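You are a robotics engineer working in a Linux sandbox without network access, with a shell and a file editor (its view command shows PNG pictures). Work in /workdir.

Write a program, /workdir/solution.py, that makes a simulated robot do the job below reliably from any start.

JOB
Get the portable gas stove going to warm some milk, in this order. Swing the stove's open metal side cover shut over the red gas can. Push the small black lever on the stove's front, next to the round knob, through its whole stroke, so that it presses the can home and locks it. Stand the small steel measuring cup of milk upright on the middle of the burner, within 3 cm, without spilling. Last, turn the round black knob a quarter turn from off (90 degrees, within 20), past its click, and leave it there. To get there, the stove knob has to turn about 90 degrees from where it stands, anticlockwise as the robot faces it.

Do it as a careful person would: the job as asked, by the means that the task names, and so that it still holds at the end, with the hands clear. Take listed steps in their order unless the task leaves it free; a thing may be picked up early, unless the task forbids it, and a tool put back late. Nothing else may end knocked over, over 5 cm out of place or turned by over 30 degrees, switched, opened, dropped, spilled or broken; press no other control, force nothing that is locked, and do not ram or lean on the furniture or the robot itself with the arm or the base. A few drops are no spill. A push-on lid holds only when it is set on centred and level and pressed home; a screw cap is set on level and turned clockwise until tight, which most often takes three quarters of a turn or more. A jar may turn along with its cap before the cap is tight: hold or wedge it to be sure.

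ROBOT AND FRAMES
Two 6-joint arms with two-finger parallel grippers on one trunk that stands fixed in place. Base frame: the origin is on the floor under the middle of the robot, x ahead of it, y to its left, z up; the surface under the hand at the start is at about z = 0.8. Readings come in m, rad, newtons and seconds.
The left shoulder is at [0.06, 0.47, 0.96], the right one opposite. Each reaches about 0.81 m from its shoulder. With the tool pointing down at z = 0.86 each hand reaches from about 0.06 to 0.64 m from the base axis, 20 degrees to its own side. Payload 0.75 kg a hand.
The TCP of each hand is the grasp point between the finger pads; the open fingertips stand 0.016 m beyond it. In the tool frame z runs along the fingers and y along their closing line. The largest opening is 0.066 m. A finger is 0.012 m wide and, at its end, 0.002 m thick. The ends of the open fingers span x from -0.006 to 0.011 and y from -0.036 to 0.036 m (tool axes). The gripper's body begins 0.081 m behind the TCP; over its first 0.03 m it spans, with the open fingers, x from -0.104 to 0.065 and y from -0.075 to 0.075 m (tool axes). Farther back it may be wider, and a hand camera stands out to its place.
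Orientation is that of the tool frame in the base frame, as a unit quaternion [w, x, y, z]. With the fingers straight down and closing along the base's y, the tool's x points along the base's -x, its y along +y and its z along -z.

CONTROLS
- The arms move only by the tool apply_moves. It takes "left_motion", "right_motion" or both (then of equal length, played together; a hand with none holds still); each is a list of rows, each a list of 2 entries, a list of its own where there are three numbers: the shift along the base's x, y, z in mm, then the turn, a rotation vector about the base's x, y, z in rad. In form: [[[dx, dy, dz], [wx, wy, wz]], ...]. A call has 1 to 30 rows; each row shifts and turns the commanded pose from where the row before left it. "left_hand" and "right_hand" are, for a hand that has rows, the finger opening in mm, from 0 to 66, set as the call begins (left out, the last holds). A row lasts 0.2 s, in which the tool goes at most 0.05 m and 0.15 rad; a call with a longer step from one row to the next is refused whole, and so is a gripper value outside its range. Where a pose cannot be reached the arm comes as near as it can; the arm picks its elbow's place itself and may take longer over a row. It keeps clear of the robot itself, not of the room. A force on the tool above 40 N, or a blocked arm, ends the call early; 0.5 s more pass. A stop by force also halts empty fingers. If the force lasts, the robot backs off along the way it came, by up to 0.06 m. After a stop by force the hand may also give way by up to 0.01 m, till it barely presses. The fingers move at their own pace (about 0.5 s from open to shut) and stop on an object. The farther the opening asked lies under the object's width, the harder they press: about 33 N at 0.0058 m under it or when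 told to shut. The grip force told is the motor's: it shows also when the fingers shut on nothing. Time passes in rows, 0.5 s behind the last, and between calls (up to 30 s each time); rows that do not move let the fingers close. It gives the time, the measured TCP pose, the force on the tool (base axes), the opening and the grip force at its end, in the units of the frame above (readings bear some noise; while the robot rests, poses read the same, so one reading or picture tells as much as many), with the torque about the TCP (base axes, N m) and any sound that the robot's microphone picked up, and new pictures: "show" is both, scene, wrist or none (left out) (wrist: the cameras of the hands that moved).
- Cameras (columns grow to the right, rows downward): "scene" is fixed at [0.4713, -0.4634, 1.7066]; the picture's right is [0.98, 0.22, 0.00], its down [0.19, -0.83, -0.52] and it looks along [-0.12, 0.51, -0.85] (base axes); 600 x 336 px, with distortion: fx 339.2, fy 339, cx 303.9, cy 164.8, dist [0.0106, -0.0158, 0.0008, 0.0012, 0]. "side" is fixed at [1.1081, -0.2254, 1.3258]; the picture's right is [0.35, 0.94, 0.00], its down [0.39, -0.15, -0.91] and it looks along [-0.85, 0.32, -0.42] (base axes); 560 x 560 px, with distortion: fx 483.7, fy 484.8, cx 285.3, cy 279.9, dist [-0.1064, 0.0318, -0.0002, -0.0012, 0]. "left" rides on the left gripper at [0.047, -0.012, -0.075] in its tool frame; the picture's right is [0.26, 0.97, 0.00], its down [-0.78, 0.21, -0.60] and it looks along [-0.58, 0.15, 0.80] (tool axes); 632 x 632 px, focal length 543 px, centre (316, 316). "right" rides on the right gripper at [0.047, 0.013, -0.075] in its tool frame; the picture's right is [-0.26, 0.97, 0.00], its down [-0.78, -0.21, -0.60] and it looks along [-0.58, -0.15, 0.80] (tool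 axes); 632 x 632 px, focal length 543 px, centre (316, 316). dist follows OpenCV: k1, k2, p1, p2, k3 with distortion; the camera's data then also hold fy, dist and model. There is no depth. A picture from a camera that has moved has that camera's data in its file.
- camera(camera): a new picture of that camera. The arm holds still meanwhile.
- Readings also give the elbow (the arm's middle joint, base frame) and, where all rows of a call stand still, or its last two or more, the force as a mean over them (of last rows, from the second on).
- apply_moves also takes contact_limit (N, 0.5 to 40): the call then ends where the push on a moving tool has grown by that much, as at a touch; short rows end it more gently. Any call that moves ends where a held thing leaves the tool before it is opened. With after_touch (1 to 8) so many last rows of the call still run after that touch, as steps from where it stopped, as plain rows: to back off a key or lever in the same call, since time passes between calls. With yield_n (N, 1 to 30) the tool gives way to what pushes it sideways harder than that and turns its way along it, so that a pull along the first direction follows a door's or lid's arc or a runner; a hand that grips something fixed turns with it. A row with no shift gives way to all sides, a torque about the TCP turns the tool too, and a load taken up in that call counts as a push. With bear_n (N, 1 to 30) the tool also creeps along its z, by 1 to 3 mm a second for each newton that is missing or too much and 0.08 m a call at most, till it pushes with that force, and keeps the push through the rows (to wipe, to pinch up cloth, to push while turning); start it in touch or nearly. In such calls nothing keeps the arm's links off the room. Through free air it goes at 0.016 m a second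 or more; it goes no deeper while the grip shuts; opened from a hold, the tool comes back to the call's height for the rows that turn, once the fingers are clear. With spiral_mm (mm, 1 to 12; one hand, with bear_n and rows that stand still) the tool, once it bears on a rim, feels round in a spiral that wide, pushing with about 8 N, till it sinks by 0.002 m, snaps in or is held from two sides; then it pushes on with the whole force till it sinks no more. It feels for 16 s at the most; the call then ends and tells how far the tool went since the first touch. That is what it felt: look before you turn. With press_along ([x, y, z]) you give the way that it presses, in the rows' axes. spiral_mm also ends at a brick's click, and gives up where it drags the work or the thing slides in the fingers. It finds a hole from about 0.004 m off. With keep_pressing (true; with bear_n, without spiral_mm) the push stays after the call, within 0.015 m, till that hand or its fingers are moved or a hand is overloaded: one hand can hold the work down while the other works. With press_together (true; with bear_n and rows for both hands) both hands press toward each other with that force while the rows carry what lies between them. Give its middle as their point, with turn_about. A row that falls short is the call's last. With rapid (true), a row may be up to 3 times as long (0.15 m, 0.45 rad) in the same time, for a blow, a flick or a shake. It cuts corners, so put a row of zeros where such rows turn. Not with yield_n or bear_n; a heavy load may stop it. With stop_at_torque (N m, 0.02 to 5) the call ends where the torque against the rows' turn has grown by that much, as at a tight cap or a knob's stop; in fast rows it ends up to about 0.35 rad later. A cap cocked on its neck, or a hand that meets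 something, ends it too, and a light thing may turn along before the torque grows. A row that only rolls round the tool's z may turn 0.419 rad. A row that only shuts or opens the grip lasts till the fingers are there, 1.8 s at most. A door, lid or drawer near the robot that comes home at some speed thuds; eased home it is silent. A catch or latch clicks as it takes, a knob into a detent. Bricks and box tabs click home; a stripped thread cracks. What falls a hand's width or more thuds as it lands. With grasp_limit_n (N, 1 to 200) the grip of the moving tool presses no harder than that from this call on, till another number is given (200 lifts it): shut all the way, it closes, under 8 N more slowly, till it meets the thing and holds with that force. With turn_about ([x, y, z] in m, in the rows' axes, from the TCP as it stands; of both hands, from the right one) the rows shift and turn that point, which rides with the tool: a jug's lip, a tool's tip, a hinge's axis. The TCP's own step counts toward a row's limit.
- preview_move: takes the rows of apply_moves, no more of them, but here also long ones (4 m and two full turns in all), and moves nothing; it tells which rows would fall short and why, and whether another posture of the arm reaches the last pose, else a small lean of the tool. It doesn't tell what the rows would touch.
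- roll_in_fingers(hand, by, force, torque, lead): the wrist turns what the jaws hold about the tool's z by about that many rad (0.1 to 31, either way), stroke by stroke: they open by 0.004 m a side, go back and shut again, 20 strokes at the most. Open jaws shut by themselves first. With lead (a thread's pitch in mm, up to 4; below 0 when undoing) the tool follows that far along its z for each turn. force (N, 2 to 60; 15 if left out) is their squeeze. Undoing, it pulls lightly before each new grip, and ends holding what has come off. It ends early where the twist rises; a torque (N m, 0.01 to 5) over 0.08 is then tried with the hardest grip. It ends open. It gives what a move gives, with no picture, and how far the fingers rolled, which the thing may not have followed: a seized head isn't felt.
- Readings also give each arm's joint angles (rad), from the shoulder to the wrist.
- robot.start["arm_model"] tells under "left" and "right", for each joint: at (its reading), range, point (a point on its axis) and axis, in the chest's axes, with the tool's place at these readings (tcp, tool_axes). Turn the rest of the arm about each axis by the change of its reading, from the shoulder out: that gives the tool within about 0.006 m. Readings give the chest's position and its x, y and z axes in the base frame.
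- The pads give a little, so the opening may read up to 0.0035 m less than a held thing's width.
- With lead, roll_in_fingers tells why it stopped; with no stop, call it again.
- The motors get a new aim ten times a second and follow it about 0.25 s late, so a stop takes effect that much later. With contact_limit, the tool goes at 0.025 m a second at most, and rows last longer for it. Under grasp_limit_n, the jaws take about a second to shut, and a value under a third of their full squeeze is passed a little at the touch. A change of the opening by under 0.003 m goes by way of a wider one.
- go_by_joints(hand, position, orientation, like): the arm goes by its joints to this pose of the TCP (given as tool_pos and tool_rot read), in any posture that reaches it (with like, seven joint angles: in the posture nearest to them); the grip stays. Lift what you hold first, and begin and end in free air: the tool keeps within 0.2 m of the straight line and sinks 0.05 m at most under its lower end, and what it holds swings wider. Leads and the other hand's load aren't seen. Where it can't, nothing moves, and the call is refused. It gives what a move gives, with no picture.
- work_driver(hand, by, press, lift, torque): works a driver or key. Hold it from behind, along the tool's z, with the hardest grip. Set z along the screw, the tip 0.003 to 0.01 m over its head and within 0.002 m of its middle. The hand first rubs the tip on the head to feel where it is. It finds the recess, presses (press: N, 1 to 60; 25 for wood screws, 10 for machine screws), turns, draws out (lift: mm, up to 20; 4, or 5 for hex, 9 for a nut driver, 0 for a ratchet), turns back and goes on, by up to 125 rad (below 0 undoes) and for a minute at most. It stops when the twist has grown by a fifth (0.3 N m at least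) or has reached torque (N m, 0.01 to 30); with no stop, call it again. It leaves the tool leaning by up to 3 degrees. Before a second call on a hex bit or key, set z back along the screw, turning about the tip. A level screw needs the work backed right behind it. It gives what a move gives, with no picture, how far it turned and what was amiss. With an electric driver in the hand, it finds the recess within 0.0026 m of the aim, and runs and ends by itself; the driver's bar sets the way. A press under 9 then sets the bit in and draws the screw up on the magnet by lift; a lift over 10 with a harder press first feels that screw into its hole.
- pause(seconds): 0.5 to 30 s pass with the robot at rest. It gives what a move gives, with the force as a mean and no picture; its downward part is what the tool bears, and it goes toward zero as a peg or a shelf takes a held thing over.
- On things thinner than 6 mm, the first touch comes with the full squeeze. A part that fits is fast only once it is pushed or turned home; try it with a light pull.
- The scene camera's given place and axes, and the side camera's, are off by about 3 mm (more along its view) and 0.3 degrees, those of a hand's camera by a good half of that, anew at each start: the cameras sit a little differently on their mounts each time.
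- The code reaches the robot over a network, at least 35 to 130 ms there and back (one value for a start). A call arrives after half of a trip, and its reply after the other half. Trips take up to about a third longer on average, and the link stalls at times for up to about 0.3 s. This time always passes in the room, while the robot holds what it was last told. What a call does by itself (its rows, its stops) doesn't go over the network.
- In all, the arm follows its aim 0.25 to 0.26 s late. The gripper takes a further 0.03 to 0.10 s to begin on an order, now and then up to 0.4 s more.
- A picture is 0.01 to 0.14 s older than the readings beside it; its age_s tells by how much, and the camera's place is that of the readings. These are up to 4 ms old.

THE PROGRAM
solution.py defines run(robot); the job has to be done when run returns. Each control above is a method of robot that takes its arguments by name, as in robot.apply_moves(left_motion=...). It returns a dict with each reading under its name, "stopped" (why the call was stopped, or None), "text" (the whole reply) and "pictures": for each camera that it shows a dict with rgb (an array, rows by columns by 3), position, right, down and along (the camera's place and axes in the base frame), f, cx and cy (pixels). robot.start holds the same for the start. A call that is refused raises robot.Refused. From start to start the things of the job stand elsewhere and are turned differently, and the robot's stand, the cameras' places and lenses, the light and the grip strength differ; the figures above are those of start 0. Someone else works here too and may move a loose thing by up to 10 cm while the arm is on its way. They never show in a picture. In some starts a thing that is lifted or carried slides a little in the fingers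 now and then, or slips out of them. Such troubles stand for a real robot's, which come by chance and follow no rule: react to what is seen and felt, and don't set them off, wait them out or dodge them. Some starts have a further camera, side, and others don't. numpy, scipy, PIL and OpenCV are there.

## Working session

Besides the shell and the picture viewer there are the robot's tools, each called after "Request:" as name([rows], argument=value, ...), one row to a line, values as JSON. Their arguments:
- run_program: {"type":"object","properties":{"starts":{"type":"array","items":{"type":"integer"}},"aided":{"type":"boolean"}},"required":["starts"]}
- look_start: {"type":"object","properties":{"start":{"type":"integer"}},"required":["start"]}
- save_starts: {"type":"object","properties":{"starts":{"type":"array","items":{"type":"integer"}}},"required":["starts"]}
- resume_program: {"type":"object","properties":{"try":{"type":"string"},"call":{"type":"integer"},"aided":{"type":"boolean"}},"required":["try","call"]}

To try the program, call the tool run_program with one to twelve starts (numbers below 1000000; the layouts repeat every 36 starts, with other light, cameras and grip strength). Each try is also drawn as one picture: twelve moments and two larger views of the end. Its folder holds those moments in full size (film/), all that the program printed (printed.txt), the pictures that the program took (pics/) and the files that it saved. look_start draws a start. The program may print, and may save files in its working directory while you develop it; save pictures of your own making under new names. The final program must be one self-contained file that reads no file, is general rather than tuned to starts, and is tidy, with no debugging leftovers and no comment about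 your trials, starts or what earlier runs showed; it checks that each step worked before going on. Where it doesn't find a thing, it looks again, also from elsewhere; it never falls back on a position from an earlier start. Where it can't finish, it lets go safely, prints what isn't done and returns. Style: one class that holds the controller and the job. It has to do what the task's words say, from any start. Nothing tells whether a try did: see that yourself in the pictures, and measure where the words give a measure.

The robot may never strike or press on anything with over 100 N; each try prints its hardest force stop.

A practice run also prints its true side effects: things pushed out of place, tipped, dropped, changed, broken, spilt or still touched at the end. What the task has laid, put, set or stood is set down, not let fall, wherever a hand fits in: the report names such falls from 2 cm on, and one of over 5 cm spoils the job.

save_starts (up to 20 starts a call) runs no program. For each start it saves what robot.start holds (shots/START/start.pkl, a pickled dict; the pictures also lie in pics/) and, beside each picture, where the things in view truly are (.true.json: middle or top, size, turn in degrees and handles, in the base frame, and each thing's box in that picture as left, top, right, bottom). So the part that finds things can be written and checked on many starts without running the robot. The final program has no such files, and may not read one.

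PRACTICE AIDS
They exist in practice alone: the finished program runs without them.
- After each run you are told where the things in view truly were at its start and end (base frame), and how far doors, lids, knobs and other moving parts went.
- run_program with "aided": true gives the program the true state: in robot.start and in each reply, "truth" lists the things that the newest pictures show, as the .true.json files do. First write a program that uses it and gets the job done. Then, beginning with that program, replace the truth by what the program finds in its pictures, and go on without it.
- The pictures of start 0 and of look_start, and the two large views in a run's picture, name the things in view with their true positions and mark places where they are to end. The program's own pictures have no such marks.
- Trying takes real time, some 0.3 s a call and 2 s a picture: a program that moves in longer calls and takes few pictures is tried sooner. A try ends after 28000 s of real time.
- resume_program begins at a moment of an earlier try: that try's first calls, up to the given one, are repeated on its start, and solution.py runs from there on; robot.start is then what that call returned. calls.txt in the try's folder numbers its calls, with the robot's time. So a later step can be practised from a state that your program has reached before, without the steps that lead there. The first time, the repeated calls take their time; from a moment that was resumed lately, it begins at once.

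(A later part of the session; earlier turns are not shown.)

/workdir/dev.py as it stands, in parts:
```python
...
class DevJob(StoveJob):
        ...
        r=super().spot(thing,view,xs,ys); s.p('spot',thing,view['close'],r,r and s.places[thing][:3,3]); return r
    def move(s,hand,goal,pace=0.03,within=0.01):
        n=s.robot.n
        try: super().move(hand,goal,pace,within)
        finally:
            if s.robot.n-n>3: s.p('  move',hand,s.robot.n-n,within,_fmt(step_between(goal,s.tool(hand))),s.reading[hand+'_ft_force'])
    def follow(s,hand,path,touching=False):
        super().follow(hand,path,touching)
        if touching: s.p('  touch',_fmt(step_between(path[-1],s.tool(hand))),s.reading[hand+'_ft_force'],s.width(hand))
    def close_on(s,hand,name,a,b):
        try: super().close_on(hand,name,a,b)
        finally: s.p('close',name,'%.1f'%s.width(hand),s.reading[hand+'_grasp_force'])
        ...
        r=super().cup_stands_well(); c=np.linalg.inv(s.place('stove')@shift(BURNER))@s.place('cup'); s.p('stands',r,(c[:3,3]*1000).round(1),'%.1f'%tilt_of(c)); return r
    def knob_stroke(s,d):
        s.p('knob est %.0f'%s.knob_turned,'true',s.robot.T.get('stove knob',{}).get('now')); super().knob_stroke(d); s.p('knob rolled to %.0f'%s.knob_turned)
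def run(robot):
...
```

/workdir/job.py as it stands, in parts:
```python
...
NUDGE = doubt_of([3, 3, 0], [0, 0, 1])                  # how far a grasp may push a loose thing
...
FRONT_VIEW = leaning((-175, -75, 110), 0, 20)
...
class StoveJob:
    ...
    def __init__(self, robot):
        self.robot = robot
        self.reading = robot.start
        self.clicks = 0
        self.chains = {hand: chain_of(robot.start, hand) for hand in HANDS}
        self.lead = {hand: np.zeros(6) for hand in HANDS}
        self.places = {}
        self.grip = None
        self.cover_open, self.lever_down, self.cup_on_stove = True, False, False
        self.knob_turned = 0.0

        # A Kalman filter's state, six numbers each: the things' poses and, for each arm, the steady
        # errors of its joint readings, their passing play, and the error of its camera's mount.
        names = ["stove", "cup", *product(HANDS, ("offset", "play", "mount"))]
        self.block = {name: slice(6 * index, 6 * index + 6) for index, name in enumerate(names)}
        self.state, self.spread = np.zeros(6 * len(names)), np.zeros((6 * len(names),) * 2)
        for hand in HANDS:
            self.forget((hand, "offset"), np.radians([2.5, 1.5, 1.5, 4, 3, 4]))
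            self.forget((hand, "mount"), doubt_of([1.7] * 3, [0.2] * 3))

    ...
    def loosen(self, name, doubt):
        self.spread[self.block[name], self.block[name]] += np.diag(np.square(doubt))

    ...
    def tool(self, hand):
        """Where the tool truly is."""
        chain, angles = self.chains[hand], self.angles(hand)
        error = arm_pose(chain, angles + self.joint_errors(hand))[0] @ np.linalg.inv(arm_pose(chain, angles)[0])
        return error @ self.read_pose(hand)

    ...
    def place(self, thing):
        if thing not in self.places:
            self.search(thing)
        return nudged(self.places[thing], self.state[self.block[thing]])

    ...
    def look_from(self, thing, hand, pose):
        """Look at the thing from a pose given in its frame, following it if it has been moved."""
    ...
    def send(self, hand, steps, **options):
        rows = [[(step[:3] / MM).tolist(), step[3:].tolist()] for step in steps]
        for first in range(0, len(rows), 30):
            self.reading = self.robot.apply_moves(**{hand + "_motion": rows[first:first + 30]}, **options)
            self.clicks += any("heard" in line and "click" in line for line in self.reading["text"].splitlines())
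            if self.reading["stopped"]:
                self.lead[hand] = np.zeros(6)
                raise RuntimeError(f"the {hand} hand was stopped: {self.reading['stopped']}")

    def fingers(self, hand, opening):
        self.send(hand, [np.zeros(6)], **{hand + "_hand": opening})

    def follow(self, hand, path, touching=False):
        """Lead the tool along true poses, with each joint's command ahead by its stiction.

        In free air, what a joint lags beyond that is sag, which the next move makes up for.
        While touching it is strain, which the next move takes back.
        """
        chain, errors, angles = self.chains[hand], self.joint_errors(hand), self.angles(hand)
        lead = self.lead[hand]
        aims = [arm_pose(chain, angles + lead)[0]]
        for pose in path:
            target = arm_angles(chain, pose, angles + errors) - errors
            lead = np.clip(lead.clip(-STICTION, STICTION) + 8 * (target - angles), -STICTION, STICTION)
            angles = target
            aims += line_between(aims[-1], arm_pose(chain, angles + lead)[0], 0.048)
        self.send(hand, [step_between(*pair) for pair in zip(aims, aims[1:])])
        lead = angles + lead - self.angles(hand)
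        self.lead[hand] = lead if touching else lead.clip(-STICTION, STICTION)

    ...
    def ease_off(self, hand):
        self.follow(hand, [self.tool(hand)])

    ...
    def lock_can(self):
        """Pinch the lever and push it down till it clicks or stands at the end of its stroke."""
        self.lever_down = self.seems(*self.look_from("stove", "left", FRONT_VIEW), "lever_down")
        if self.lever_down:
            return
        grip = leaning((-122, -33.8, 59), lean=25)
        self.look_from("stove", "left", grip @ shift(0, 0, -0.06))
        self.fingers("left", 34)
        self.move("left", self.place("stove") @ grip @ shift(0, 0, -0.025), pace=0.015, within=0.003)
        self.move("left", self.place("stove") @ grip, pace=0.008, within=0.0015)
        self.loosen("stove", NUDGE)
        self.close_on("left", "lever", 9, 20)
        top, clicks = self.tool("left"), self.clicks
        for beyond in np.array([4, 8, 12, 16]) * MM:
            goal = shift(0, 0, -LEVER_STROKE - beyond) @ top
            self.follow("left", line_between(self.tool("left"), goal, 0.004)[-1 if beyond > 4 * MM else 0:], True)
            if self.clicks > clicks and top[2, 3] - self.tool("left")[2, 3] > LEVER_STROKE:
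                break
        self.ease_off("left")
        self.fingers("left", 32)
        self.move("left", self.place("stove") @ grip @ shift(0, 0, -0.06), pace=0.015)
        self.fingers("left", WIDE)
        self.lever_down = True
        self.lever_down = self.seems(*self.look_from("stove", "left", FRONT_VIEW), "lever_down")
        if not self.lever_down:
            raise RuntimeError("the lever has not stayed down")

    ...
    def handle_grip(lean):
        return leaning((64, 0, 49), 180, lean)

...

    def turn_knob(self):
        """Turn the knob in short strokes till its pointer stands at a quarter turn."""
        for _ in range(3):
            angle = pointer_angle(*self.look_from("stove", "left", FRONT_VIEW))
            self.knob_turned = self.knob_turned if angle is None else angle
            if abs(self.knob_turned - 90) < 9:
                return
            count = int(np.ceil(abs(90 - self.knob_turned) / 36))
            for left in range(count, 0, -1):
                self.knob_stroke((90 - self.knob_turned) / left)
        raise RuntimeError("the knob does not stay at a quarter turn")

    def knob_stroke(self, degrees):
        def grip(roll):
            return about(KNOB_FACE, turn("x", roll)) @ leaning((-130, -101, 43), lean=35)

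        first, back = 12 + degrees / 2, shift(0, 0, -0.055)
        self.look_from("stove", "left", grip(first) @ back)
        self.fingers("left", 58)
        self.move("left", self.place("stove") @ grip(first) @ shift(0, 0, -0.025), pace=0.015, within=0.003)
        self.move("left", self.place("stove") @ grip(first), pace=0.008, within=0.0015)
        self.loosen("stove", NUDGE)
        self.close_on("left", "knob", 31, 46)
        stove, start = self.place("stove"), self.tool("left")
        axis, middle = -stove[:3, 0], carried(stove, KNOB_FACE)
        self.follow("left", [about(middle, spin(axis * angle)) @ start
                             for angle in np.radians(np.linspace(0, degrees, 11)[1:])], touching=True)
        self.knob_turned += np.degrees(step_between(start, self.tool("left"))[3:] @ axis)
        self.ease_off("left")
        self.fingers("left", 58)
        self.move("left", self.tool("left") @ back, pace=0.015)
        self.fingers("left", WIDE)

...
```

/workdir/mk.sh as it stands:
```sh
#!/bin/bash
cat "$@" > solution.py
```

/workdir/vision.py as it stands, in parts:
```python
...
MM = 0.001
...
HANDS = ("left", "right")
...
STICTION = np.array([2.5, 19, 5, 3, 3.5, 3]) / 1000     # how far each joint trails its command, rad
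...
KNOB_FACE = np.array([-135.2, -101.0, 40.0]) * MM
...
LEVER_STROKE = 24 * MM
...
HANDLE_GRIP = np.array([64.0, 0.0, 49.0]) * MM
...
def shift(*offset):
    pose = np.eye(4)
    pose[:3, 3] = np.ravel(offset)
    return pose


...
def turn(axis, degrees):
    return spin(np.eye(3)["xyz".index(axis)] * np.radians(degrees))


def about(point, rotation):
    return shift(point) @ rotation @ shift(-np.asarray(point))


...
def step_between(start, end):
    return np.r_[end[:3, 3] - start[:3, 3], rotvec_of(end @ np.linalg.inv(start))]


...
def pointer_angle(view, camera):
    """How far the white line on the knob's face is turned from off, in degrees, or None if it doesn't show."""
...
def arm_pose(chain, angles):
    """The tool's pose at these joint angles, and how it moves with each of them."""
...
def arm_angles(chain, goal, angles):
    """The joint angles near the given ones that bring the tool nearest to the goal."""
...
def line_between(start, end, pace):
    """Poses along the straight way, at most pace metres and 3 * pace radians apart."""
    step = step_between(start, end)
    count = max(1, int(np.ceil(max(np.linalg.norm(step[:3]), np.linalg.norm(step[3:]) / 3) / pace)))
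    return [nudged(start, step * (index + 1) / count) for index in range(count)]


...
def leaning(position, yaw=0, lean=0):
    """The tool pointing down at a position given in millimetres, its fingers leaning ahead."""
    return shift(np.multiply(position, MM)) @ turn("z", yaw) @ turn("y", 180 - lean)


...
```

View /workdir/v/a.png

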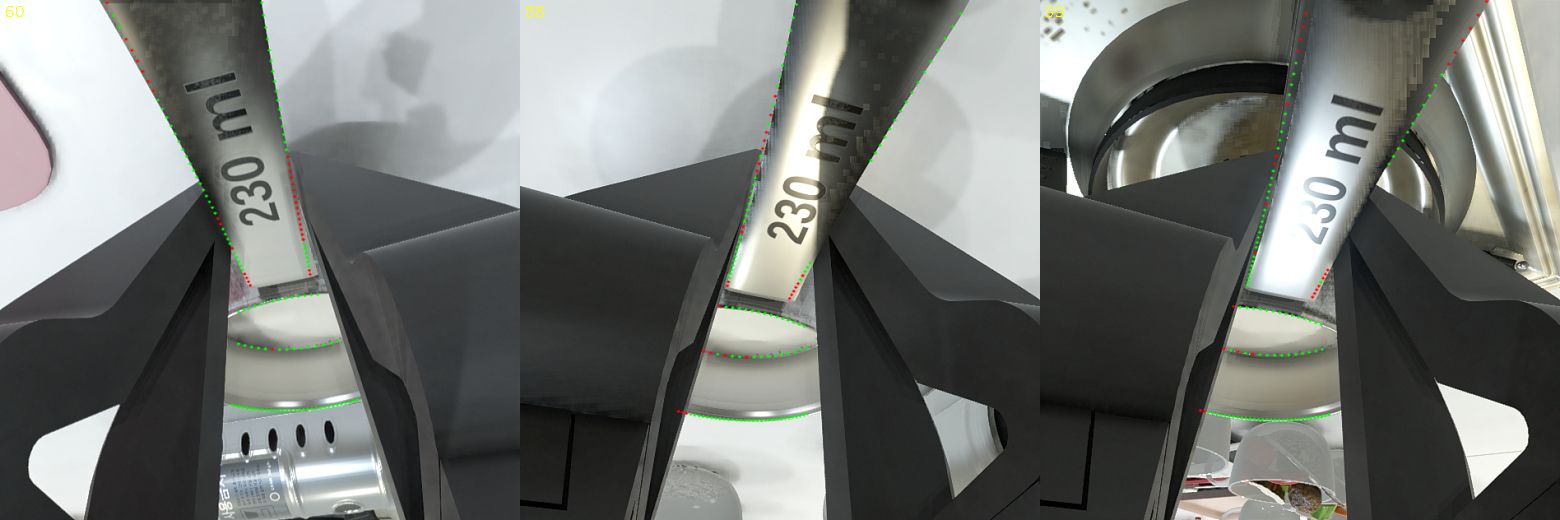

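```bash
cd /workdir && cat > ed.py <<'E'
def edit(f,*pairs):
    s=open(f).read()
    for p in pairs:
        if len(p)==2:
            assert s.count(p[0])==1,(s.count(p[0]),p[0]); s=s.replace(*p)
        else:
            a=s.index(p[0]);b=s.index(p[1],a); s=s[:a]+p[2]+s[b:]
    open(f,'w').write(s)
E
python3 - <<'E'
from ed import edit
edit('job.py',
('        self.places = {}\n','        self.sag = {hand: np.zeros(6) for hand in HANDS}\n        self.places = {}\n'),
('''                self.lead[hand] = np.zeros(6)
''','''                self.lead[hand], self.sag[hand] = np.zeros((2, 6))
'''),
('        lead = self.lead[hand]\n','    def move(','''        lead, sag = self.lead[hand], self.sag[hand]
        aims = [arm_pose(chain, angles + lead + sag)[0]]
        for pose in path:
            target = arm_angles(chain, pose, angles + errors) - errors
            lead = np.clip(lead.clip(-STICTION, STICTION) + 8 * (target - angles), -STICTION, STICTION)
            angles = target
            aims += line_between(aims[-1], arm_pose(chain, angles + lead + sag)[0], 0.048)
        self.send(hand, [step_between(*pair) for pair in zip(aims, aims[1:])])
        lead = angles + lead - self.angles(hand)
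        self.lead[hand] = lead if touching else lead.clip(-STICTION, STICTION)
        self.sag[hand] = np.clip(sag + lead - self.lead[hand], -0.04, 0.04)

'''),
('        top, clicks = self.tool("left"), self.clicks\n','        self.ease_off("left")','''        top, clicks = self.tool("left"), self.clicks
        self.follow("left", line_between(top, shift(0, 0, -LEVER_STROKE - 3 * MM) @ top, 0.004), touching=True)
        for beyond in np.array([7, 10, 13, 16]) * MM:
            before = self.tool("left")
            self.follow("left", [shift(0, 0, -LEVER_STROKE - beyond) @ top], touching=True)
            if self.clicks > clicks and before[2, 3] - self.tool("left")[2, 3] < 1.2 * MM:
                break
'''),
('        return leaning((64, 0, 49), 180, lean)','        return leaning(HANDLE_GRIP / MM, 180, lean)'),
('    def turn_knob','        self.loosen("stove", NUDGE)\n        self.close_on("left", "knob"','''    def turn_knob(self):
        """Turn the knob in short strokes till its pointer stands at a quarter turn."""
        grip = about(KNOB_FACE, turn("x", 26)) @ leaning((-130, -101, 42), lean=35)
        for _ in range(6):
            self.read_knob([grip @ shift(0, 0, -0.055), FRONT_VIEW])
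            missing = 90 - self.knob_turned
            if abs(missing) < 8:
                return
            self.knob_stroke(grip, max(-10, missing / np.ceil(abs(missing) / 36)))
        raise RuntimeError("the knob does not stay at a quarter turn")

    def read_knob(self, poses):
        """Check the angle that the hand felt against the pointer; where they differ, a second view decides."""
        angles = [self.knob_turned]
        for pose in poses:
            angle = pointer_angle(*self.look_from("stove", "left", pose))
            if angle is not None:
                angles.append(angle)
                if abs(angle - self.knob_turned) < 8:
                    break
        self.knob_turned = np.median(angles) if len(angles) > 2 else angles[-1]

    def knob_stroke(self, grip, degrees):
        self.fingers("left", 58)
        self.move("left", self.place("stove") @ grip @ shift(0, 0, -0.03), pace=0.015, within=0.003)
        self.move("left", self.place("stove") @ grip, pace=0.008, within=0.0015)
'''),
('self.tool("left") @ back, pace','self.tool("left") @ shift(0, 0, -0.055), pace'),
)
E
./mk.sh vision.py job.py dev.py && python3 -c "import solution"
```

```text
(no output)
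```

Request:
run_program(starts=[101,102,103,104,105,106,107,108], aided=true)

```text
start 101: the program crashed; ended at 142 s after 96 calls; force stops 0; side effects: none; picture: runs/011_start101/film.png
truly, at the start (base frame, m): gas can cover middle [0.508, 0.215, 0.929], turned to 108.0 degrees (shut 0.0, open 108.0); gas can lever middle [0.384, 0.217, 0.854], slid to 0.0001 (shut 0.0, open 0.024); measuring cup middle [0.314, -0.1, 0.826], turned -90.0 degrees; stove burner top [0.509, 0.291, 0.894], turned -90.0 degrees; stove knob middle [0.376, 0.149, 0.84], turned to 0.0 degrees (shut 0.0, open 170.0); butane can middle [0.511, 0.147, 0.844], turned -90.0 degrees; portable gas stove middle [0.5, 0.25, 0.852], turned -90.0 degrees; can pusher middle [0.582, 0.159, 0.835], slid to 0.0 (shut 0.0, open 0.006); utensil drawer middle [0.413, -0.134, 0.702], slid to 0.0 (shut 0.0, open 0.33)
truly, at the end (base frame, m): gas can cover middle [0.507, 0.14, 0.867], turned to -0.0 degrees (shut 0.0, open 108.0); gas can lever middle [0.384, 0.218, 0.83], slid to 0.0239 (shut 0.0, open 0.024); measuring cup middle [0.484, 0.324, 0.911], turned 134.0 degrees; stove knob middle [0.376, 0.151, 0.84], turned to 0.0 degrees (shut 0.0, open 170.0); butane can middle [0.506, 0.148, 0.844], turned -90.0 degrees; portable gas stove middle [0.5, 0.251, 0.852], turned -90.0 degrees; can pusher middle [0.575, 0.159, 0.835], slid to 0.006 (shut 0.0, open 0.006); cutlery drawer middle [0.413, 0.325, 0.702], slid to 0.0 (shut 0.0, open 0.33); utensil drawer middle [0.413, -0.134, 0.702], slid to 0.0 (shut 0.0, open 0.33); kitchen timer dial middle [0.525, -0.575, 0.848], turned to 0.0 degrees (shut 0.0, open 355.0); kitchen timer middle [0.525, -0.575, 0.817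], turned -80.0 degrees; starch cup middle [0.738, -0.014, 0.838], turned -99.0 degrees; linen drawer middle [0.413, -0.593, 0.702], slid to 0.0 (shut 0.0, open 0.33)
truly, parts that move: gas can cover turns from 0 (shut) to 108 (open) degrees: 108 at the start, -0 to 108 on the way, -0 at the end; gas can lever slides from 0 (shut) to 24 (open) mm: 0.1 at the start, -0 to 24 on the way, 23.9 at the end; stove knob turns from 0 (shut) to 170 (open) degrees: 0 at the start, 0 to 0 on the way, 0 at the end; can pusher slides from 0 (shut) to 6 (open) mm: 0 at the start, 0 to 6 on the way, 6 at the end; utensil drawer slides from 0 (shut) to 330 (open) mm: 0 at the start, 0 to 0 on the way, 0 at the end; cutlery drawer slides from 0 (shut) to 330 (open) mm: 0 at the start, 0 to 0 on the way, 0 at the end; kitchen timer dial turns from 0 (shut) to 355 (open) degrees: 0 at the start, 0 to 0 on the way, 0 at the end; linen drawer slides from 0 (shut) to 330 (open) mm: 0 at the start, 0 to 0 on the way, 0 at the end
Traceback (most recent call last):
  File "solution.py", line 1052, in run
    try: j.run()
         ~~~~~^^
  File "solution.py", line 979, in run
    while undone and self.persist(steps[undone[0]]):
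                     ~~~~~~~~~~~~^^^^^^^^^^^^^^^^^^
  File "solution.py", line 968, in persist
    step()
    ~~~~^^
  File "solution.py", line 933, in turn_knob
    self.knob_stroke(grip, max(-10, missing / np.ceil(abs(missing) / 36)))
    ~~~~~~~~~~~~~~~~^^^^^^^^^^^^^^^^^^^^^^^^^^^^^^^^^^^^^^^^^^^^^^^^^^^^^^
TypeError: DevJob.knob_stroke() takes 2 positional arguments but 3 were given

start 102: the program crashed; ended at 151 s after 108 calls; force stops 0; side effects: none; picture: runs/011_start102/film.png
truly, at the start (base frame, m): gas can cover middle [0.557, 0.215, 0.929], turned to 108.0 degrees (shut 0.0, open 108.0); gas can lever middle [0.434, 0.217, 0.854], slid to 0.0001 (shut 0.0, open 0.024); measuring cup middle [0.393, -0.213, 0.826], turned -90.0 degrees; stove burner top [0.559, 0.291, 0.894], turned -90.0 degrees; stove knob middle [0.426, 0.149, 0.84], turned to 0.0 degrees (shut 0.0, open 170.0); portable gas stove middle [0.55, 0.25, 0.852], turned -90.0 degrees; butane can middle [0.561, 0.147, 0.844], turned -90.0 degrees; can pusher middle [0.632, 0.159, 0.835], slid to 0.0 (shut 0.0, open 0.006); utensil drawer middle [0.463, -0.134, 0.702], slid to 0.0 (shut 0.0, open 0.33)
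truly, at the end (base frame, m): gas can cover middle [0.557, 0.14, 0.867], turned to -0.0 degrees (shut 0.0, open 108.0); gas can lever middle [0.434, 0.217, 0.83], slid to 0.0239 (shut 0.0, open 0.024); measuring cup middle [0.534, 0.318, 0.911], turned 134.0 degrees; stove burner top [0.559, 0.292, 0.894], turned -90.0 degrees; stove knob middle [0.426, 0.15, 0.84], turned to 0.0 degrees (shut 0.0, open 170.0); butane can middle [0.556, 0.148, 0.844], turned -90.0 degrees; portable gas stove middle [0.55, 0.25, 0.852], turned -90.0 degrees; utensil drawer middle [0.463, -0.134, 0.702], slid to 0.0 (shut 0.0, open 0.33); starch cup middle [0.788, -0.014, 0.838], turned -99.0 degrees; kitchen timer dial middle [0.575, -0.575, 0.848], turned to 0.0 degrees (shut 0.0, open 355.0); kitchen timer middle [0.575, -0.575, 0.817], turned -80.0 degrees
truly, parts that move: gas can cover turns from 0 (shut) to 108 (open) degrees: 108 at the start, -0 to 108 on the way, -0 at the end; gas can lever slides from 0 (shut) to 24 (open) mm: 0.1 at the start, 0.1 to 24 on the way, 23.9 at the end; stove knob turns from 0 (shut) to 170 (open) degrees: 0 at the start, 0 to 0 on the way, 0 at the end; can pusher slides from 0 (shut) to 6 (open) mm: 0 at the start, 0 to 6 on the way, 6 at the end; utensil drawer slides from 0 (shut) to 330 (open) mm: 0 at the start, 0 to 0 on the way, 0 at the end; kitchen timer dial turns from 0 (shut) to 355 (open) degrees: 0 at the start, 0 to 0 on the way, 0 at the end
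Traceback (most recent call last):
  File "solution.py", line 1052, in run
    try: j.run()
         ~~~~~^^
  File "solution.py", line 979, in run
    while undone and self.persist(steps[undone[0]]):
                     ~~~~~~~~~~~~^^^^^^^^^^^^^^^^^^
  File "solution.py", line 968, in persist
    step()
    ~~~~^^
  File "solution.py", line 933, in turn_knob
    self.knob_stroke(grip, max(-10, missing / np.ceil(abs(missing) / 36)))
    ~~~~~~~~~~~~~~~~^^^^^^^^^^^^^^^^^^^^^^^^^^^^^^^^^^^^^^^^^^^^^^^^^^^^^^
TypeError: DevJob.knob_stroke() takes 2 positional arguments but 3 were given

start 103: the program crashed; ended at 248 s after 160 calls; force stops 0; side effects: spilled 100 ml or g; something was spilt; picture: runs/011_start103/film.png
truly, at the start (base frame, m): gas can cover middle [0.507, 0.215, 0.929], turned to 108.0 degrees (shut 0.0, open 108.0); gas can lever middle [0.384, 0.217, 0.854], slid to 0.0001 (shut 0.0, open 0.024); measuring cup middle [0.367, -0.188, 0.826], turned -90.0 degrees; stove burner top [0.509, 0.291, 0.894], turned -90.0 degrees; stove knob middle [0.376, 0.149, 0.84], turned to 0.0 degrees (shut 0.0, open 170.0); portable gas stove middle [0.5, 0.25, 0.852], turned -90.0 degrees; butane can middle [0.511, 0.147, 0.844], turned -90.0 degrees; can pusher middle [0.582, 0.159, 0.835], slid to 0.0 (shut 0.0, open 0.006)
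truly, at the end (base frame, m): gas can cover middle [0.507, 0.14, 0.867], turned to -0.0 degrees (shut 0.0, open 108.0); gas can lever middle [0.384, 0.217, 0.83], slid to 0.0239 (shut 0.0, open 0.024); measuring cup middle [0.481, 0.323, 0.911], turned 134.0 degrees; stove burner top [0.509, 0.292, 0.894], turned -90.0 degrees; stove knob middle [0.376, 0.15, 0.84], turned to 0.0 degrees (shut 0.0, open 170.0); butane can middle [0.506, 0.148, 0.844], turned -90.0 degrees; portable gas stove middle [0.5, 0.25, 0.852], turned -90.0 degrees; kitchen timer dial middle [0.525, -0.575, 0.848], turned to 0.0 degrees (shut 0.0, open 355.0); kitchen timer middle [0.525, -0.575, 0.817], turned -80.0 degrees; starch cup middle [0.738, -0.014, 0.838], turned -99.0 degrees; linen drawer middle [0.413, -0.593, 0.702], slid to 0.0 (shut 0.0, open 0.33)
truly, parts that move: gas can cover turns from 0 (shut) to 108 (open) degrees: 108 at the start, -0 to 108 on the way, -0 at the end; gas can lever slides from 0 (shut) to 24 (open) mm: 0.1 at the start, 0.1 to 24 on the way, 23.9 at the end; stove knob turns from 0 (shut) to 170 (open) degrees: 0 at the start, 0 to 0 on the way, 0 at the end; can pusher slides from 0 (shut) to 6 (open) mm: 0 at the start, 0 to 6 on the way, 6 at the end; kitchen timer dial turns from 0 (shut) to 355 (open) degrees: 0 at the start, 0 to 0 on the way, 0 at the end; linen drawer slides from 0 (shut) to 330 (open) mm: 0 at the start, 0 to 0 on the way, 0 at the end
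Traceback (most recent call last):
  File "solution.py", line 1052, in run
    try: j.run()
         ~~~~~^^
  File "solution.py", line 979, in run
    while undone and self.persist(steps[undone[0]]):
                     ~~~~~~~~~~~~^^^^^^^^^^^^^^^^^^
  File "solution.py", line 968, in persist
    step()
    ~~~~^^
  File "solution.py", line 933, in turn_knob
    self.knob_stroke(grip, max(-10, missing / np.ceil(abs(missing) / 36)))
    ~~~~~~~~~~~~~~~~^^^^^^^^^^^^^^^^^^^^^^^^^^^^^^^^^^^^^^^^^^^^^^^^^^^^^^
TypeError: DevJob.knob_stroke() takes 2 positional arguments but 3 were given

start 104: the program crashed; ended at 148 s after 104 calls; force stops 0; side effects: none; picture: runs/011_start104/film.png
truly, at the start (base frame, m): gas can cover middle [0.558, 0.215, 0.929], turned to 108.0 degrees (shut 0.0, open 108.0); gas can lever middle [0.434, 0.217, 0.854], slid to 0.0001 (shut 0.0, open 0.024); measuring cup middle [0.383, -0.159, 0.826], turned -90.0 degrees; stove burner top [0.559, 0.291, 0.894], turned -90.0 degrees; stove knob middle [0.426, 0.149, 0.84], turned to 0.0 degrees (shut 0.0, open 170.0); portable gas stove middle [0.55, 0.25, 0.852], turned -90.0 degrees; butane can middle [0.561, 0.147, 0.844], turned -90.0 degrees; can pusher middle [0.632, 0.159, 0.835], slid to 0.0 (shut 0.0, open 0.006); utensil drawer middle [0.463, -0.134, 0.702], slid to 0.0 (shut 0.0, open 0.33)
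truly, at the end (base frame, m): gas can cover middle [0.557, 0.14, 0.867], turned to -0.0 degrees (shut 0.0, open 108.0); gas can lever middle [0.434, 0.218, 0.83], slid to 0.0239 (shut 0.0, open 0.024); measuring cup middle [0.529, 0.321, 0.911], turned 134.0 degrees; stove burner top [0.559, 0.292, 0.894], turned -90.0 degrees; stove knob middle [0.426, 0.151, 0.84], turned to 0.0 degrees (shut 0.0, open 170.0); butane can middle [0.556, 0.148, 0.844], turned -90.0 degrees; portable gas stove middle [0.55, 0.251, 0.852], turned -90.0 degrees; can pusher middle [0.625, 0.159, 0.835], slid to 0.006 (shut 0.0, open 0.006); cutlery drawer middle [0.463, 0.325, 0.702], slid to 0.0 (shut 0.0, open 0.33); utensil drawer middle [0.463, -0.134, 0.702], slid to 0.0 (shut 0.0, open 0.33); kitchen timer dial middle [0.575, -0.575, 0.848], turned to 0.0 degrees (shut 0.0, open 355.0); starch cup middle [0.788, -0.014, 0.838], turned -99.0 degrees; kitchen timer middle [0.575, -0.575, 0.817], turned -80.0 degrees
truly, parts that move: gas can cover turns from 0 (shut) to 108 (open) degrees: 108 at the start, -0 to 108 on the way, -0 at the end; gas can lever slides from 0 (shut) to 24 (open) mm: 0.1 at the start, -0 to 24 on the way, 23.9 at the end; stove knob turns from 0 (shut) to 170 (open) degrees: 0 at the start, 0 to 0 on the way, 0 at the end; can pusher slides from 0 (shut) to 6 (open) mm: 0 at the start, 0 to 6 on the way, 6 at the end; utensil drawer slides from 0 (shut) to 330 (open) mm: 0 at the start, 0 to 0 on the way, 0 at the end; cutlery drawer slides from 0 (shut) to 330 (open) mm: 0 at the start, 0 to 0 on the way, 0 at the end; kitchen timer dial turns from 0 (shut) to 355 (open) degrees: 0 at the start, 0 to 0 on the way, 0 at the end
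Traceback (most recent call last):
  File "solution.py", line 1052, in run
    try: j.run()
         ~~~~~^^
  File "solution.py", line 979, in run
    while undone and self.persist(steps[undone[0]]):
                     ~~~~~~~~~~~~^^^^^^^^^^^^^^^^^^
  File "solution.py", line 968, in persist
    step()
    ~~~~^^
  File "solution.py", line 933, in turn_knob
    self.knob_stroke(grip, max(-10, missing / np.ceil(abs(missing) / 36)))
    ~~~~~~~~~~~~~~~~^^^^^^^^^^^^^^^^^^^^^^^^^^^^^^^^^^^^^^^^^^^^^^^^^^^^^^
TypeError: DevJob.knob_stroke() takes 2 positional arguments but 3 were given

start 105: the program crashed; ended at 145 s after 94 calls; force stops 0; side effects: none; picture: runs/011_start105/film.png
truly, at the start (base frame, m): gas can cover middle [0.557, 0.265, 0.929], turned to 108.0 degrees (shut 0.0, open 108.0); gas can lever middle [0.434, 0.267, 0.854], slid to 0.0001 (shut 0.0, open 0.024); measuring cup middle [0.453, -0.199, 0.826], turned -90.0 degrees; stove burner top [0.559, 0.341, 0.894], turned -90.0 degrees; stove knob middle [0.426, 0.199, 0.84], turned to 0.0 degrees (shut 0.0, open 170.0); portable gas stove middle [0.55, 0.3, 0.852], turned -90.0 degrees; butane can middle [0.561, 0.197, 0.844], turned -90.0 degrees; cutlery drawer middle [0.463, 0.375, 0.702], slid to 0.0 (shut 0.0, open 0.33); utensil drawer middle [0.463, -0.084, 0.702], slid to 0.0 (shut 0.0, open 0.33); can pusher middle [0.632, 0.209, 0.835], slid to 0.0 (shut 0.0, open 0.006)
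truly, at the end (base frame, m): gas can cover middle [0.557, 0.19, 0.867], turned to -0.0 degrees (shut 0.0, open 108.0); gas can lever middle [0.434, 0.267, 0.83], slid to 0.0239 (shut 0.0, open 0.024); measuring cup middle [0.533, 0.368, 0.911], turned 135.0 degrees; stove burner top [0.559, 0.341, 0.894], turned -90.0 degrees; stove knob middle [0.426, 0.199, 0.84], turned to 0.0 degrees (shut 0.0, open 170.0); butane can middle [0.556, 0.197, 0.844], turned -90.0 degrees; portable gas stove middle [0.55, 0.3, 0.852], turned -90.0 degrees; can pusher middle [0.626, 0.209, 0.835], slid to 0.006 (shut 0.0, open 0.006); cutlery drawer middle [0.463, 0.375, 0.702], slid to 0.0 (shut 0.0, open 0.33); utensil drawer middle [0.463, -0.084, 0.702], slid to 0.0 (shut 0.0, open 0.33); kitchen timer dial middle [0.575, -0.525, 0.848], turned to 0.0 degrees (shut 0.0, open 355.0); kitchen timer middle [0.575, -0.525, 0.817], turned -80.0 degrees; starch cup middle [0.788, 0.036, 0.838], turned -99.0 degrees; linen drawer middle [0.463, -0.543, 0.702], slid to 0.0 (shut 0.0, open 0.33)
truly, parts that move: gas can cover turns from 0 (shut) to 108 (open) degrees: 108 at the start, -0 to 108 on the way, -0 at the end; gas can lever slides from 0 (shut) to 24 (open) mm: 0.1 at the start, 0.1 to 24 on the way, 23.9 at the end; stove knob turns from 0 (shut) to 170 (open) degrees: 0 at the start, 0 to 0 on the way, 0 at the end; cutlery drawer slides from 0 (shut) to 330 (open) mm: 0 at the start, 0 to 0 on the way, 0 at the end; utensil drawer slides from 0 (shut) to 330 (open) mm: 0 at the start, 0 to 0 on the way, 0 at the end; can pusher slides from 0 (shut) to 6 (open) mm: 0 at the start, 0 to 6 on the way, 6 at the end; kitchen timer dial turns from 0 (shut) to 355 (open) degrees: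 0 at the start, 0 to 0 on the way, 0 at the end; linen drawer slides from 0 (shut) to 330 (open) mm: 0 at the start, 0 to 0 on the way, 0 at the end
Traceback (most recent call last):
  File "solution.py", line 1052, in run
    try: j.run()
         ~~~~~^^
  File "solution.py", line 979, in run
    while undone and self.persist(steps[undone[0]]):
                     ~~~~~~~~~~~~^^^^^^^^^^^^^^^^^^
  File "solution.py", line 968, in persist
    step()
    ~~~~^^
  File "solution.py", line 933, in turn_knob
    self.knob_stroke(grip, max(-10, missing / np.ceil(abs(missing) / 36)))
    ~~~~~~~~~~~~~~~~^^^^^^^^^^^^^^^^^^^^^^^^^^^^^^^^^^^^^^^^^^^^^^^^^^^^^^
TypeError: DevJob.knob_stroke() takes 2 positional arguments but 3 were given

start 106: the program crashed; ended at 149 s after 99 calls; force stops 0; side effects: none; picture: runs/011_start106/film.png
truly, at the start (base frame, m): gas can cover middle [0.608, 0.215, 0.929], turned to 108.0 degrees (shut 0.0, open 108.0); gas can lever middle [0.484, 0.217, 0.854], slid to 0.0001 (shut 0.0, open 0.024); measuring cup middle [0.406, -0.196, 0.826], turned -90.0 degrees; stove burner top [0.609, 0.291, 0.894], turned -90.0 degrees; stove knob middle [0.476, 0.149, 0.84], turned to 0.0 degrees (shut 0.0, open 170.0); portable gas stove middle [0.6, 0.25, 0.852], turned -90.0 degrees; butane can middle [0.611, 0.147, 0.844], turned -90.0 degrees; can pusher middle [0.682, 0.159, 0.835], slid to 0.0 (shut 0.0, open 0.006); cutlery drawer middle [0.513, 0.325, 0.702], slid to 0.0 (shut 0.0, open 0.33); utensil drawer middle [0.513, -0.134, 0.702], slid to 0.0 (shut 0.0, open 0.33)
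truly, at the end (base frame, m): gas can cover middle [0.607, 0.14, 0.867], turned to -0.0 degrees (shut 0.0, open 108.0); gas can lever middle [0.485, 0.217, 0.83], slid to 0.0239 (shut 0.0, open 0.024); measuring cup middle [0.579, 0.32, 0.911], turned 134.0 degrees; stove burner top [0.609, 0.291, 0.894], turned -90.0 degrees; stove knob middle [0.476, 0.149, 0.84], turned to 0.0 degrees (shut 0.0, open 170.0); butane can middle [0.606, 0.147, 0.844], turned -90.0 degrees; portable gas stove middle [0.6, 0.25, 0.852], turned -90.0 degrees; cutlery drawer middle [0.513, 0.325, 0.702], slid to 0.0 (shut 0.0, open 0.33); utensil drawer middle [0.513, -0.134, 0.702], slid to 0.0 (shut 0.0, open 0.33); starch cup middle [0.838, -0.014, 0.838], turned -99.0 degrees
truly, parts that move: gas can cover turns from 0 (shut) to 108 (open) degrees: 108 at the start, -0 to 108 on the way, -0 at the end; gas can lever slides from 0 (shut) to 24 (open) mm: 0.1 at the start, 0.1 to 24 on the way, 23.9 at the end; stove knob turns from 0 (shut) to 170 (open) degrees: 0 at the start, 0 to 0 on the way, 0 at the end; can pusher slides from 0 (shut) to 6 (open) mm: 0 at the start, 0 to 6 on the way, 6 at the end; cutlery drawer slides from 0 (shut) to 330 (open) mm: 0 at the start, 0 to 0 on the way, 0 at the end; utensil drawer slides from 0 (shut) to 330 (open) mm: 0 at the start, 0 to 0 on the way, 0 at the end; kitchen timer dial turns from 0 (shut) to 355 (open) degrees: 0 at the start, 0 to 0 on the way, 0 at the end
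Traceback (most recent call last):
  File "solution.py", line 1052, in run
    try: j.run()
         ~~~~~^^
  File "solution.py", line 979, in run
    while undone and self.persist(steps[undone[0]]):
                     ~~~~~~~~~~~~^^^^^^^^^^^^^^^^^^
  File "solution.py", line 968, in persist
    step()
    ~~~~^^
  File "solution.py", line 933, in turn_knob
    self.knob_stroke(grip, max(-10, missing / np.ceil(abs(missing) / 36)))
    ~~~~~~~~~~~~~~~~^^^^^^^^^^^^^^^^^^^^^^^^^^^^^^^^^^^^^^^^^^^^^^^^^^^^^^
TypeError: DevJob.knob_stroke() takes 2 positional arguments but 3 were given

start 107: the program crashed; ended at 228 s after 162 calls; force stops 0; side effects: spilled 14 ml or g; something was spilt; picture: runs/011_start107/film.png
truly, at the start (base frame, m): gas can cover middle [0.558, 0.265, 0.929], turned to 108.0 degrees (shut 0.0, open 108.0); gas can lever middle [0.435, 0.267, 0.854], slid to 0.0001 (shut 0.0, open 0.024); measuring cup middle [0.374, -0.018, 0.826], turned -90.0 degrees; stove burner top [0.559, 0.341, 0.894], turned -90.0 degrees; stove knob middle [0.426, 0.199, 0.84], turned to 0.0 degrees (shut 0.0, open 170.0); portable gas stove middle [0.55, 0.3, 0.852], turned -90.0 degrees; butane can middle [0.562, 0.197, 0.844], turned -90.0 degrees; can pusher middle [0.632, 0.209, 0.835], slid to 0.0 (shut 0.0, open 0.006); utensil drawer middle [0.463, -0.084, 0.702], slid to 0.0 (shut 0.0, open 0.33)
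truly, at the end (base frame, m): gas can cover middle [0.558, 0.189, 0.867], turned to -0.0 degrees (shut 0.0, open 108.0); gas can lever middle [0.435, 0.266, 0.83], slid to 0.0238 (shut 0.0, open 0.024); measuring cup middle [0.53, 0.372, 0.911], turned 134.0 degrees; stove knob middle [0.427, 0.199, 0.84], turned to 0.0 degrees (shut 0.0, open 170.0); butane can middle [0.556, 0.197, 0.844], turned -90.0 degrees; portable gas stove middle [0.55, 0.3, 0.852], turned -90.0 degrees; utensil drawer middle [0.463, -0.084, 0.702], slid to 0.0 (shut 0.0, open 0.33); kitchen timer dial middle [0.575, -0.525, 0.848], turned to 0.0 degrees (shut 0.0, open 355.0); kitchen timer middle [0.575, -0.525, 0.817], turned -80.0 degrees; starch cup middle [0.788, 0.036, 0.838], turned -99.0 degrees; linen drawer middle [0.463, -0.543, 0.702], slid to 0.0 (shut 0.0, open 0.33)
truly, parts that move: gas can cover turns from 0 (shut) to 108 (open) degrees: 108 at the start, -0 to 108 on the way, -0 at the end; gas can lever slides from 0 (shut) to 24 (open) mm: 0.1 at the start, 0.1 to 24 on the way, 23.8 at the end; stove knob turns from 0 (shut) to 170 (open) degrees: 0 at the start, 0 to 0 on the way, 0 at the end; can pusher slides from 0 (shut) to 6 (open) mm: 0 at the start, 0 to 6 on the way, 6 at the end; utensil drawer slides from 0 (shut) to 330 (open) mm: 0 at the start, 0 to 0 on the way, 0 at the end; cutlery drawer slides from 0 (shut) to 330 (open) mm: 0 at the start, 0 to 0 on the way, 0 at the end; kitchen timer dial turns from 0 (shut) to 355 (open) degrees: 0 at the start, 0 to 0 on the way, 0 at the end; linen drawer slides from 0 (shut) to 330 (open) mm: 0 at the start, 0 to 0 on the way, 0 at the end
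Traceback (most recent call last):
  File "solution.py", line 1052, in run
    try: j.run()
         ~~~~~^^
  File "solution.py", line 979, in run
    while undone and self.persist(steps[undone[0]]):
                     ~~~~~~~~~~~~^^^^^^^^^^^^^^^^^^
  File "solution.py", line 968, in persist
    step()
    ~~~~^^
  File "solution.py", line 933, in turn_knob
    self.knob_stroke(grip, max(-10, missing / np.ceil(abs(missing) / 36)))
    ~~~~~~~~~~~~~~~~^^^^^^^^^^^^^^^^^^^^^^^^^^^^^^^^^^^^^^^^^^^^^^^^^^^^^^
TypeError: DevJob.knob_stroke() takes 2 positional arguments but 3 were given

start 108: the program crashed; ended at 150 s after 106 calls; force stops 0; side effects: none; picture: runs/011_start108/film.png
truly, at the start (base frame, m): gas can cover middle [0.557, 0.215, 0.929], turned to 108.0 degrees (shut 0.0, open 108.0); gas can lever middle [0.434, 0.217, 0.854], slid to 0.0001 (shut 0.0, open 0.024); measuring cup middle [0.453, -0.219, 0.826], turned -90.0 degrees; stove burner top [0.559, 0.291, 0.894], turned -90.0 degrees; stove knob middle [0.426, 0.149, 0.84], turned to 0.0 degrees (shut 0.0, open 170.0); portable gas stove middle [0.55, 0.25, 0.852], turned -90.0 degrees; butane can middle [0.561, 0.147, 0.844], turned -90.0 degrees; can pusher middle [0.632, 0.159, 0.835], slid to 0.0 (shut 0.0, open 0.006); cutlery drawer middle [0.463, 0.325, 0.702], slid to 0.0 (shut 0.0, open 0.33); utensil drawer middle [0.463, -0.134, 0.702], slid to 0.0 (shut 0.0, open 0.33)
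truly, at the end (base frame, m): gas can cover middle [0.558, 0.139, 0.867], turned to -0.0 degrees (shut 0.0, open 108.0); gas can lever middle [0.435, 0.216, 0.83], slid to 0.0239 (shut 0.0, open 0.024); measuring cup middle [0.533, 0.318, 0.911], turned 135.0 degrees; stove knob middle [0.427, 0.149, 0.84], turned to 0.0 degrees (shut 0.0, open 170.0); butane can middle [0.556, 0.147, 0.844], turned -90.0 degrees; portable gas stove middle [0.55, 0.25, 0.852], turned -90.0 degrees; cutlery drawer middle [0.463, 0.325, 0.702], slid to 0.0 (shut 0.0, open 0.33); utensil drawer middle [0.463, -0.134, 0.702], slid to 0.0 (shut 0.0, open 0.33); starch cup middle [0.788, -0.014, 0.838], turned -99.0 degrees; kitchen timer dial middle [0.575, -0.575, 0.848], turned to 0.0 degrees (shut 0.0, open 355.0); kitchen timer middle [0.575, -0.575, 0.817], turned -80.0 degrees
truly, parts that move: gas can cover turns from 0 (shut) to 108 (open) degrees: 108 at the start, -0 to 108 on the way, -0 at the end; gas can lever slides from 0 (shut) to 24 (open) mm: 0.1 at the start, 0.1 to 24 on the way, 23.9 at the end; stove knob turns from 0 (shut) to 170 (open) degrees: 0 at the start, 0 to 0 on the way, 0 at the end; can pusher slides from 0 (shut) to 6 (open) mm: 0 at the start, 0 to 0 on the way, 0 at the end; cutlery drawer slides from 0 (shut) to 330 (open) mm: 0 at the start, 0 to 0 on the way, 0 at the end; utensil drawer slides from 0 (shut) to 330 (open) mm: 0 at the start, 0 to 0 on the way, 0 at the end; kitchen timer dial turns from 0 (shut) to 355 (open) degrees: 0 at the start, 0 to 0 on the way, 0 at the end
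Traceback (most recent call last):
  File "solution.py", line 1052, in run
    try: j.run()
         ~~~~~^^
  File "solution.py", line 979, in run
    while undone and self.persist(steps[undone[0]]):
                     ~~~~~~~~~~~~^^^^^^^^^^^^^^^^^^
  File "solution.py", line 968, in persist
    step()
    ~~~~^^
  File "solution.py", line 933, in turn_knob
    self.knob_stroke(grip, max(-10, missing / np.ceil(abs(missing) / 36)))
    ~~~~~~~~~~~~~~~~^^^^^^^^^^^^^^^^^^^^^^^^^^^^^^^^^^^^^^^^^^^^^^^^^^^^^^
TypeError: DevJob.knob_stroke() takes 2 positional arguments but 3 were given
```

```bash
cd /workdir; sed -i 's/def knob_stroke(s,d):/def knob_stroke(s,g,d):/; s/super().knob_stroke(d)/super().knob_stroke(g,d)/' dev.py; grep -c Setback runs/011*/out.txt | tr '\n' ' '; for s in 103 107; do echo == $s; sed -n '/spot cup/,/Traceback/p' runs/011_start$s/out.txt | sed 's/  */ /g; s/innov.* at / /; s/grip \[[^]]*\]//' | grep -v 'plan\| move ' | head -32; done
```

```text
runs/011_start101/out.txt:0 runs/011_start102/out.txt:0 runs/011_start103/out.txt:1 runs/011_start104/out.txt:0 runs/011_start105/out.txt:0 runs/011_start106/out.txt:0 runs/011_start107/out.txt:1 runs/011_start108/out.txt:0 == 103
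39 t57 spot cup False True [ 0.3708 -0.1426 0.8 ]
42 t71 look cup right 0.84  [ 0.37 -0.143 0.8 ] -91 err [3. 2. 0.1] [-0. -0. -0.9]
44 t73 look cup right 0.81  [ 0.37 -0.142 0.8 ] -91 err [3.3 2.3 0.1] [-0. -0. -0.9]
52 t81 close cup's handle 14.5 28.0
53 t82 held right 14.5 [ 0.3707 -0.1421 0.8003] tilt 0.2  ('err', '[2.3 2.4 0.3] [-0. -0.2 -2. ]', 0, 0.8)
55 t84 held right 14.5 [ 0.3714 -0.1418 0.8221] tilt 0.2  ('err', '[3. 2.7 0.1] [ 0.1 0.1 -2.1]', 0, 0.822)
58 t92 held right 14.5 [0.419 0.0024 0.8228] tilt 0.1  ('err', '[-0.5 1.8 -2.2] [ 0.1 0.1 -1.3]', 0, 0.825)
61 t95 held right 14.5 [ 0.4209 -0.0005 0.809 ] tilt 0.2  ('err', '[-0.6 2.9 -2. ] [ 0. -0.2 -0.9]', 0, 0.81)
64 t98 held right 14.5 [ 0.4194 -0.0013 0.7979] tilt 0.1  ('err', '[-1. 2.1 -2.1] [-0.1 0.1 -1.2]', 0, 0.8)
72 t110 look cup left 0.84  [0.42 0.002 0.8 ] -179 err [-0.8 4.5 0.1] [-0. -0. 0.1]
74 t112 look cup left 0.83  [0.42 0.002 0.8 ] -179 err [-0.7 4.9 0.1] [-0. -0. 0.]
83 t121 close cup's handle 14.9 28.6
84 t122 held left 14.9 [0.4198 0.0021 0.8002] tilt 0.2  ('err', '[ 0.3 5.5 -0.8] [-0.2 -0. -0. ]', 0, 0.8)
86 !! 125.4 stopped in row 1 (left hand): the held thing left the tool; the commanded pose is now the measured one ['stopped in row 1 (left hand): the held thing left the tool; the commanded pose is now the measured one']
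86 t125 held left 0.0 [ 0.4205 -0.001 0.9256] tilt 0.4  ('err', '[ 107. -159.3 125.6] [ -0.1 -0.4 -85.3]', 0, 0.8)
Setback: the left hand was stopped: stopped in row 1 (left hand): the held thing left the tool; the commanded pose is now the measured one
94 t135 spot cup False False False
95 t135 spot cup False True [0.3073 0.1571 0.8 ]
98 t164 look cup right 0.72  [0.31 0.161 0.8 ] -93 err [-3.6 2.8 -0.2] [-0. 0. 0.7]
100 t166 look cup right 0.73  [0.309 0.159 0.8 ] -93 err [-4. 1.1 -0.1] [-0. -0. 0.7]
109 t174 close cup's handle 13.4 27.9
110 t175 held right 13.4 [0.3094 0.1595 0.8003] tilt 0.1  ('err', '[-3.1 1.2 0.3] [0.1 0.1 0.7]', 0, 0.8)
111 !! 177.8 None ['right hand out of reach, approached as far as the arm can: row 11 (row 11: the arm is stretched; short by 0.006 m and 0.0 rad)']
114 t180 held right 13.4 [0.3085 0.1591 0.9243] tilt 0.1  ('err', '[-3. 2.8 0.3] [-0.1 -0. 0.7]', 0, 0.924)
118 t190 held right 13.4 [ 0.4207 -0.0008 0.925 ] tilt 0.2  ('err', '[-3.8 2.9 -3. ] [-0.1 -0.2 0.8]', 6, 0.915)
120 t194 held right 13.4 [ 0.4203 -0.0014 0.8107] tilt 0.3  ('err', '[-3.2 2.2 -3.3] [ 0.2 -0.1 0.9]', 6, 0.801)
122 t196 held right 13.5 [0.4208 0.0001 0.7995] tilt 0.5  ('err', '[-3.7 1.7 -0.5] [-0.3 -0.3 0.8]', 0, 0.8)
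130 t209 look cup left 0.78  [0.424 0.002 0.8 ] 179 err [-0.6 3.9 -0. ] [-0. 0. -0.]
132 t211 look cup left 0.74  [0.424 0.002 0.8 ] 179 err [-0.7 4.1 0. ] [-0. 0. -0.1]
137 t217 close cup's handle 13.6 28.3
138 t218 held left 13.6 [0.4237 0.0025 0.8 ] tilt 0.0  ('err', '[-0.7 2.1 0. ] [-0. 0. -0.1]', 0, 0.799)
141 t222 held left 13.6 [ 0.4238 -0.0001 0.9282] tilt 0.4  ('err', '[-0.7 1.5 0.2] [-0.3 0.1 0. ]', 1, 0.927)
== 107
39 t58 spot cup False True [0.3724 0.0206 0.8 ]
43 t71 look cup right 0.85  [0.372 0.024 0.8 ] -92 err [-2.1 -1.6 -0. ] [-0. -0. -1.7]
45 t73 look cup right 0.85  [0.371 0.022 0.8 ] -92 err [-3.1 -3.1 -0. ] [-0. -0. -1.6]
54 t82 close cup's handle 14.8 32.9
55 t82 held right 14.7 [0.371 0.0225 0.8003] tilt 0.0  ('err', '[-4. -3. 0.3] [-0. -0. -1.6]', 0, 0.8)
58 t85 held right 14.7 [0.3721 0.0216 0.8246] tilt 0.2  ('err', '[-3.9 -2.9 -0.4] [-0.2 0.1 -1.7]', 0, 0.824)
62 t94 held right 15.6 [0.417 0.0022 0.8254] tilt 0.4  ('err', '[-11.4 0.9 -3.6] [ 0.1 0.3 -1.7]', 14, 0.797)
65 t97 held right 15.5 [0.4205 0.0003 0.8096] tilt 0.2  ('err', '[-10. 1.7 2.6] [-0. -0.2 -0.9]', 4, 0.799)
71 t103 held right 15.2 [0.4192 0.0025 0.8013] tilt 0.4  ('err', '[-9.3 1.9 4.3] [ 0.4 -0. -0.9]', 3, 0.795)
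80 t116 look cup left 0.88  [ 0.42 -0. 0.8 ] -179 err [-11.1 -1. -0. ] [-0. -0. 0.1]
82 t118 look cup left 0.84  [ 0.421 -0.001 0.8 ] -179 err [-10.9 -1.4 -0.1] [-0. -0. 0.]
88 t124 close cup's handle 14.3 32.9
89 t125 held left 14.3 [ 0.4207 -0.0007 0.8001] tilt 0.1  ('err', '[-10.8 -1.3 0.1] [ 0. -0.1 0. ]', 0, 0.8)
91 t128 held left 15.6 [ 0.4182 -0.0012 0.9178] tilt 1.1  ('err', '[-18.2 -3.4 -12.2] [ 0.5 1. -1. ]', 36, 0.863)
96 t137 held left 15.6 [0.5533 0.3413 0.9257] tilt 0.4  ('err', '[-10.1 -0.3 -5.3] [ 0.3 -0.3 0.1]', 24, 0.882)
102 t142 held left 15.6 [0.5535 0.3381 0.8961] tilt 0.4  ('err', '[-8.9 -2.4 7.1] [-0.1 -0.4 -0.1]', 1, 0.888)
Setback: the left hand does not get where it should
128 t177 spot cup False True [ 0.436 -0.0071 0.8 ]
131 t189 look cup left 0.83  [ 0.431 -0.005 0.8 ] -178 err [-8.7 -2.2 -0.1] [-0. -0. -0.1]
133 t191 look cup left 0.82  [ 0.431 -0.005 0.8 ] -178 err [-8.8 -2.1 -0.1] [-0. -0. -0.]
140 t198 close cup's handle 14.6 32.8
141 t198 held left 14.6 [ 0.4307 -0.005 0.8001] tilt 0.1  ('err', '[-9.7 -3.2 -0.9] [-0.1 -0. -0. ]', 0, 0.8)
143 t202 held left 14.6 [ 0.4294 -0.0048 0.9222] tilt 0.5  ('err', '[-10.1 -4.1 -1.8] [0.3 0.3 0. ]', 1, 0.922)
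145 t208 held left 14.6 [0.5502 0.3355 0.9266] tilt 1.2  ('err', '[-8. -5. 1.6] [-1.1 -0.3 0. ]', 1, 0.924)
148 t211 held left 14.6 [0.5513 0.3388 0.8938] tilt 0.2  ('err', '[-9. -2.6 -0.2] [0.1 0.2 0.5]', 1, 0.892)
152 t215 held left 14.6 [0.5519 0.3369 0.8858] tilt 0.3  ('err', '[-8.4 -3.5 0.8] [-0.3 -0.2 0.3]', 0, 0.885)
157 t221 look stove left 0.66  [0.544 0.296 0.8 ] -1 err [-6.4 -3.8 0.4] [-0. 0. -0.5]
157 t221 look cup left 0.78  [0.553 0.337 0.886] 134 err [-7. -3.1 1.2] [-0.2 -0.4 -0.4]
157 t221 stands True [0.5 0.4 0.9] 0.5
162 t228 look stove left 0.58  [0.544 0.296 0.8 ] -0 err [-6. -4.1 0.5] [-0. 0. -0.5]
Traceback (most recent call last):
```

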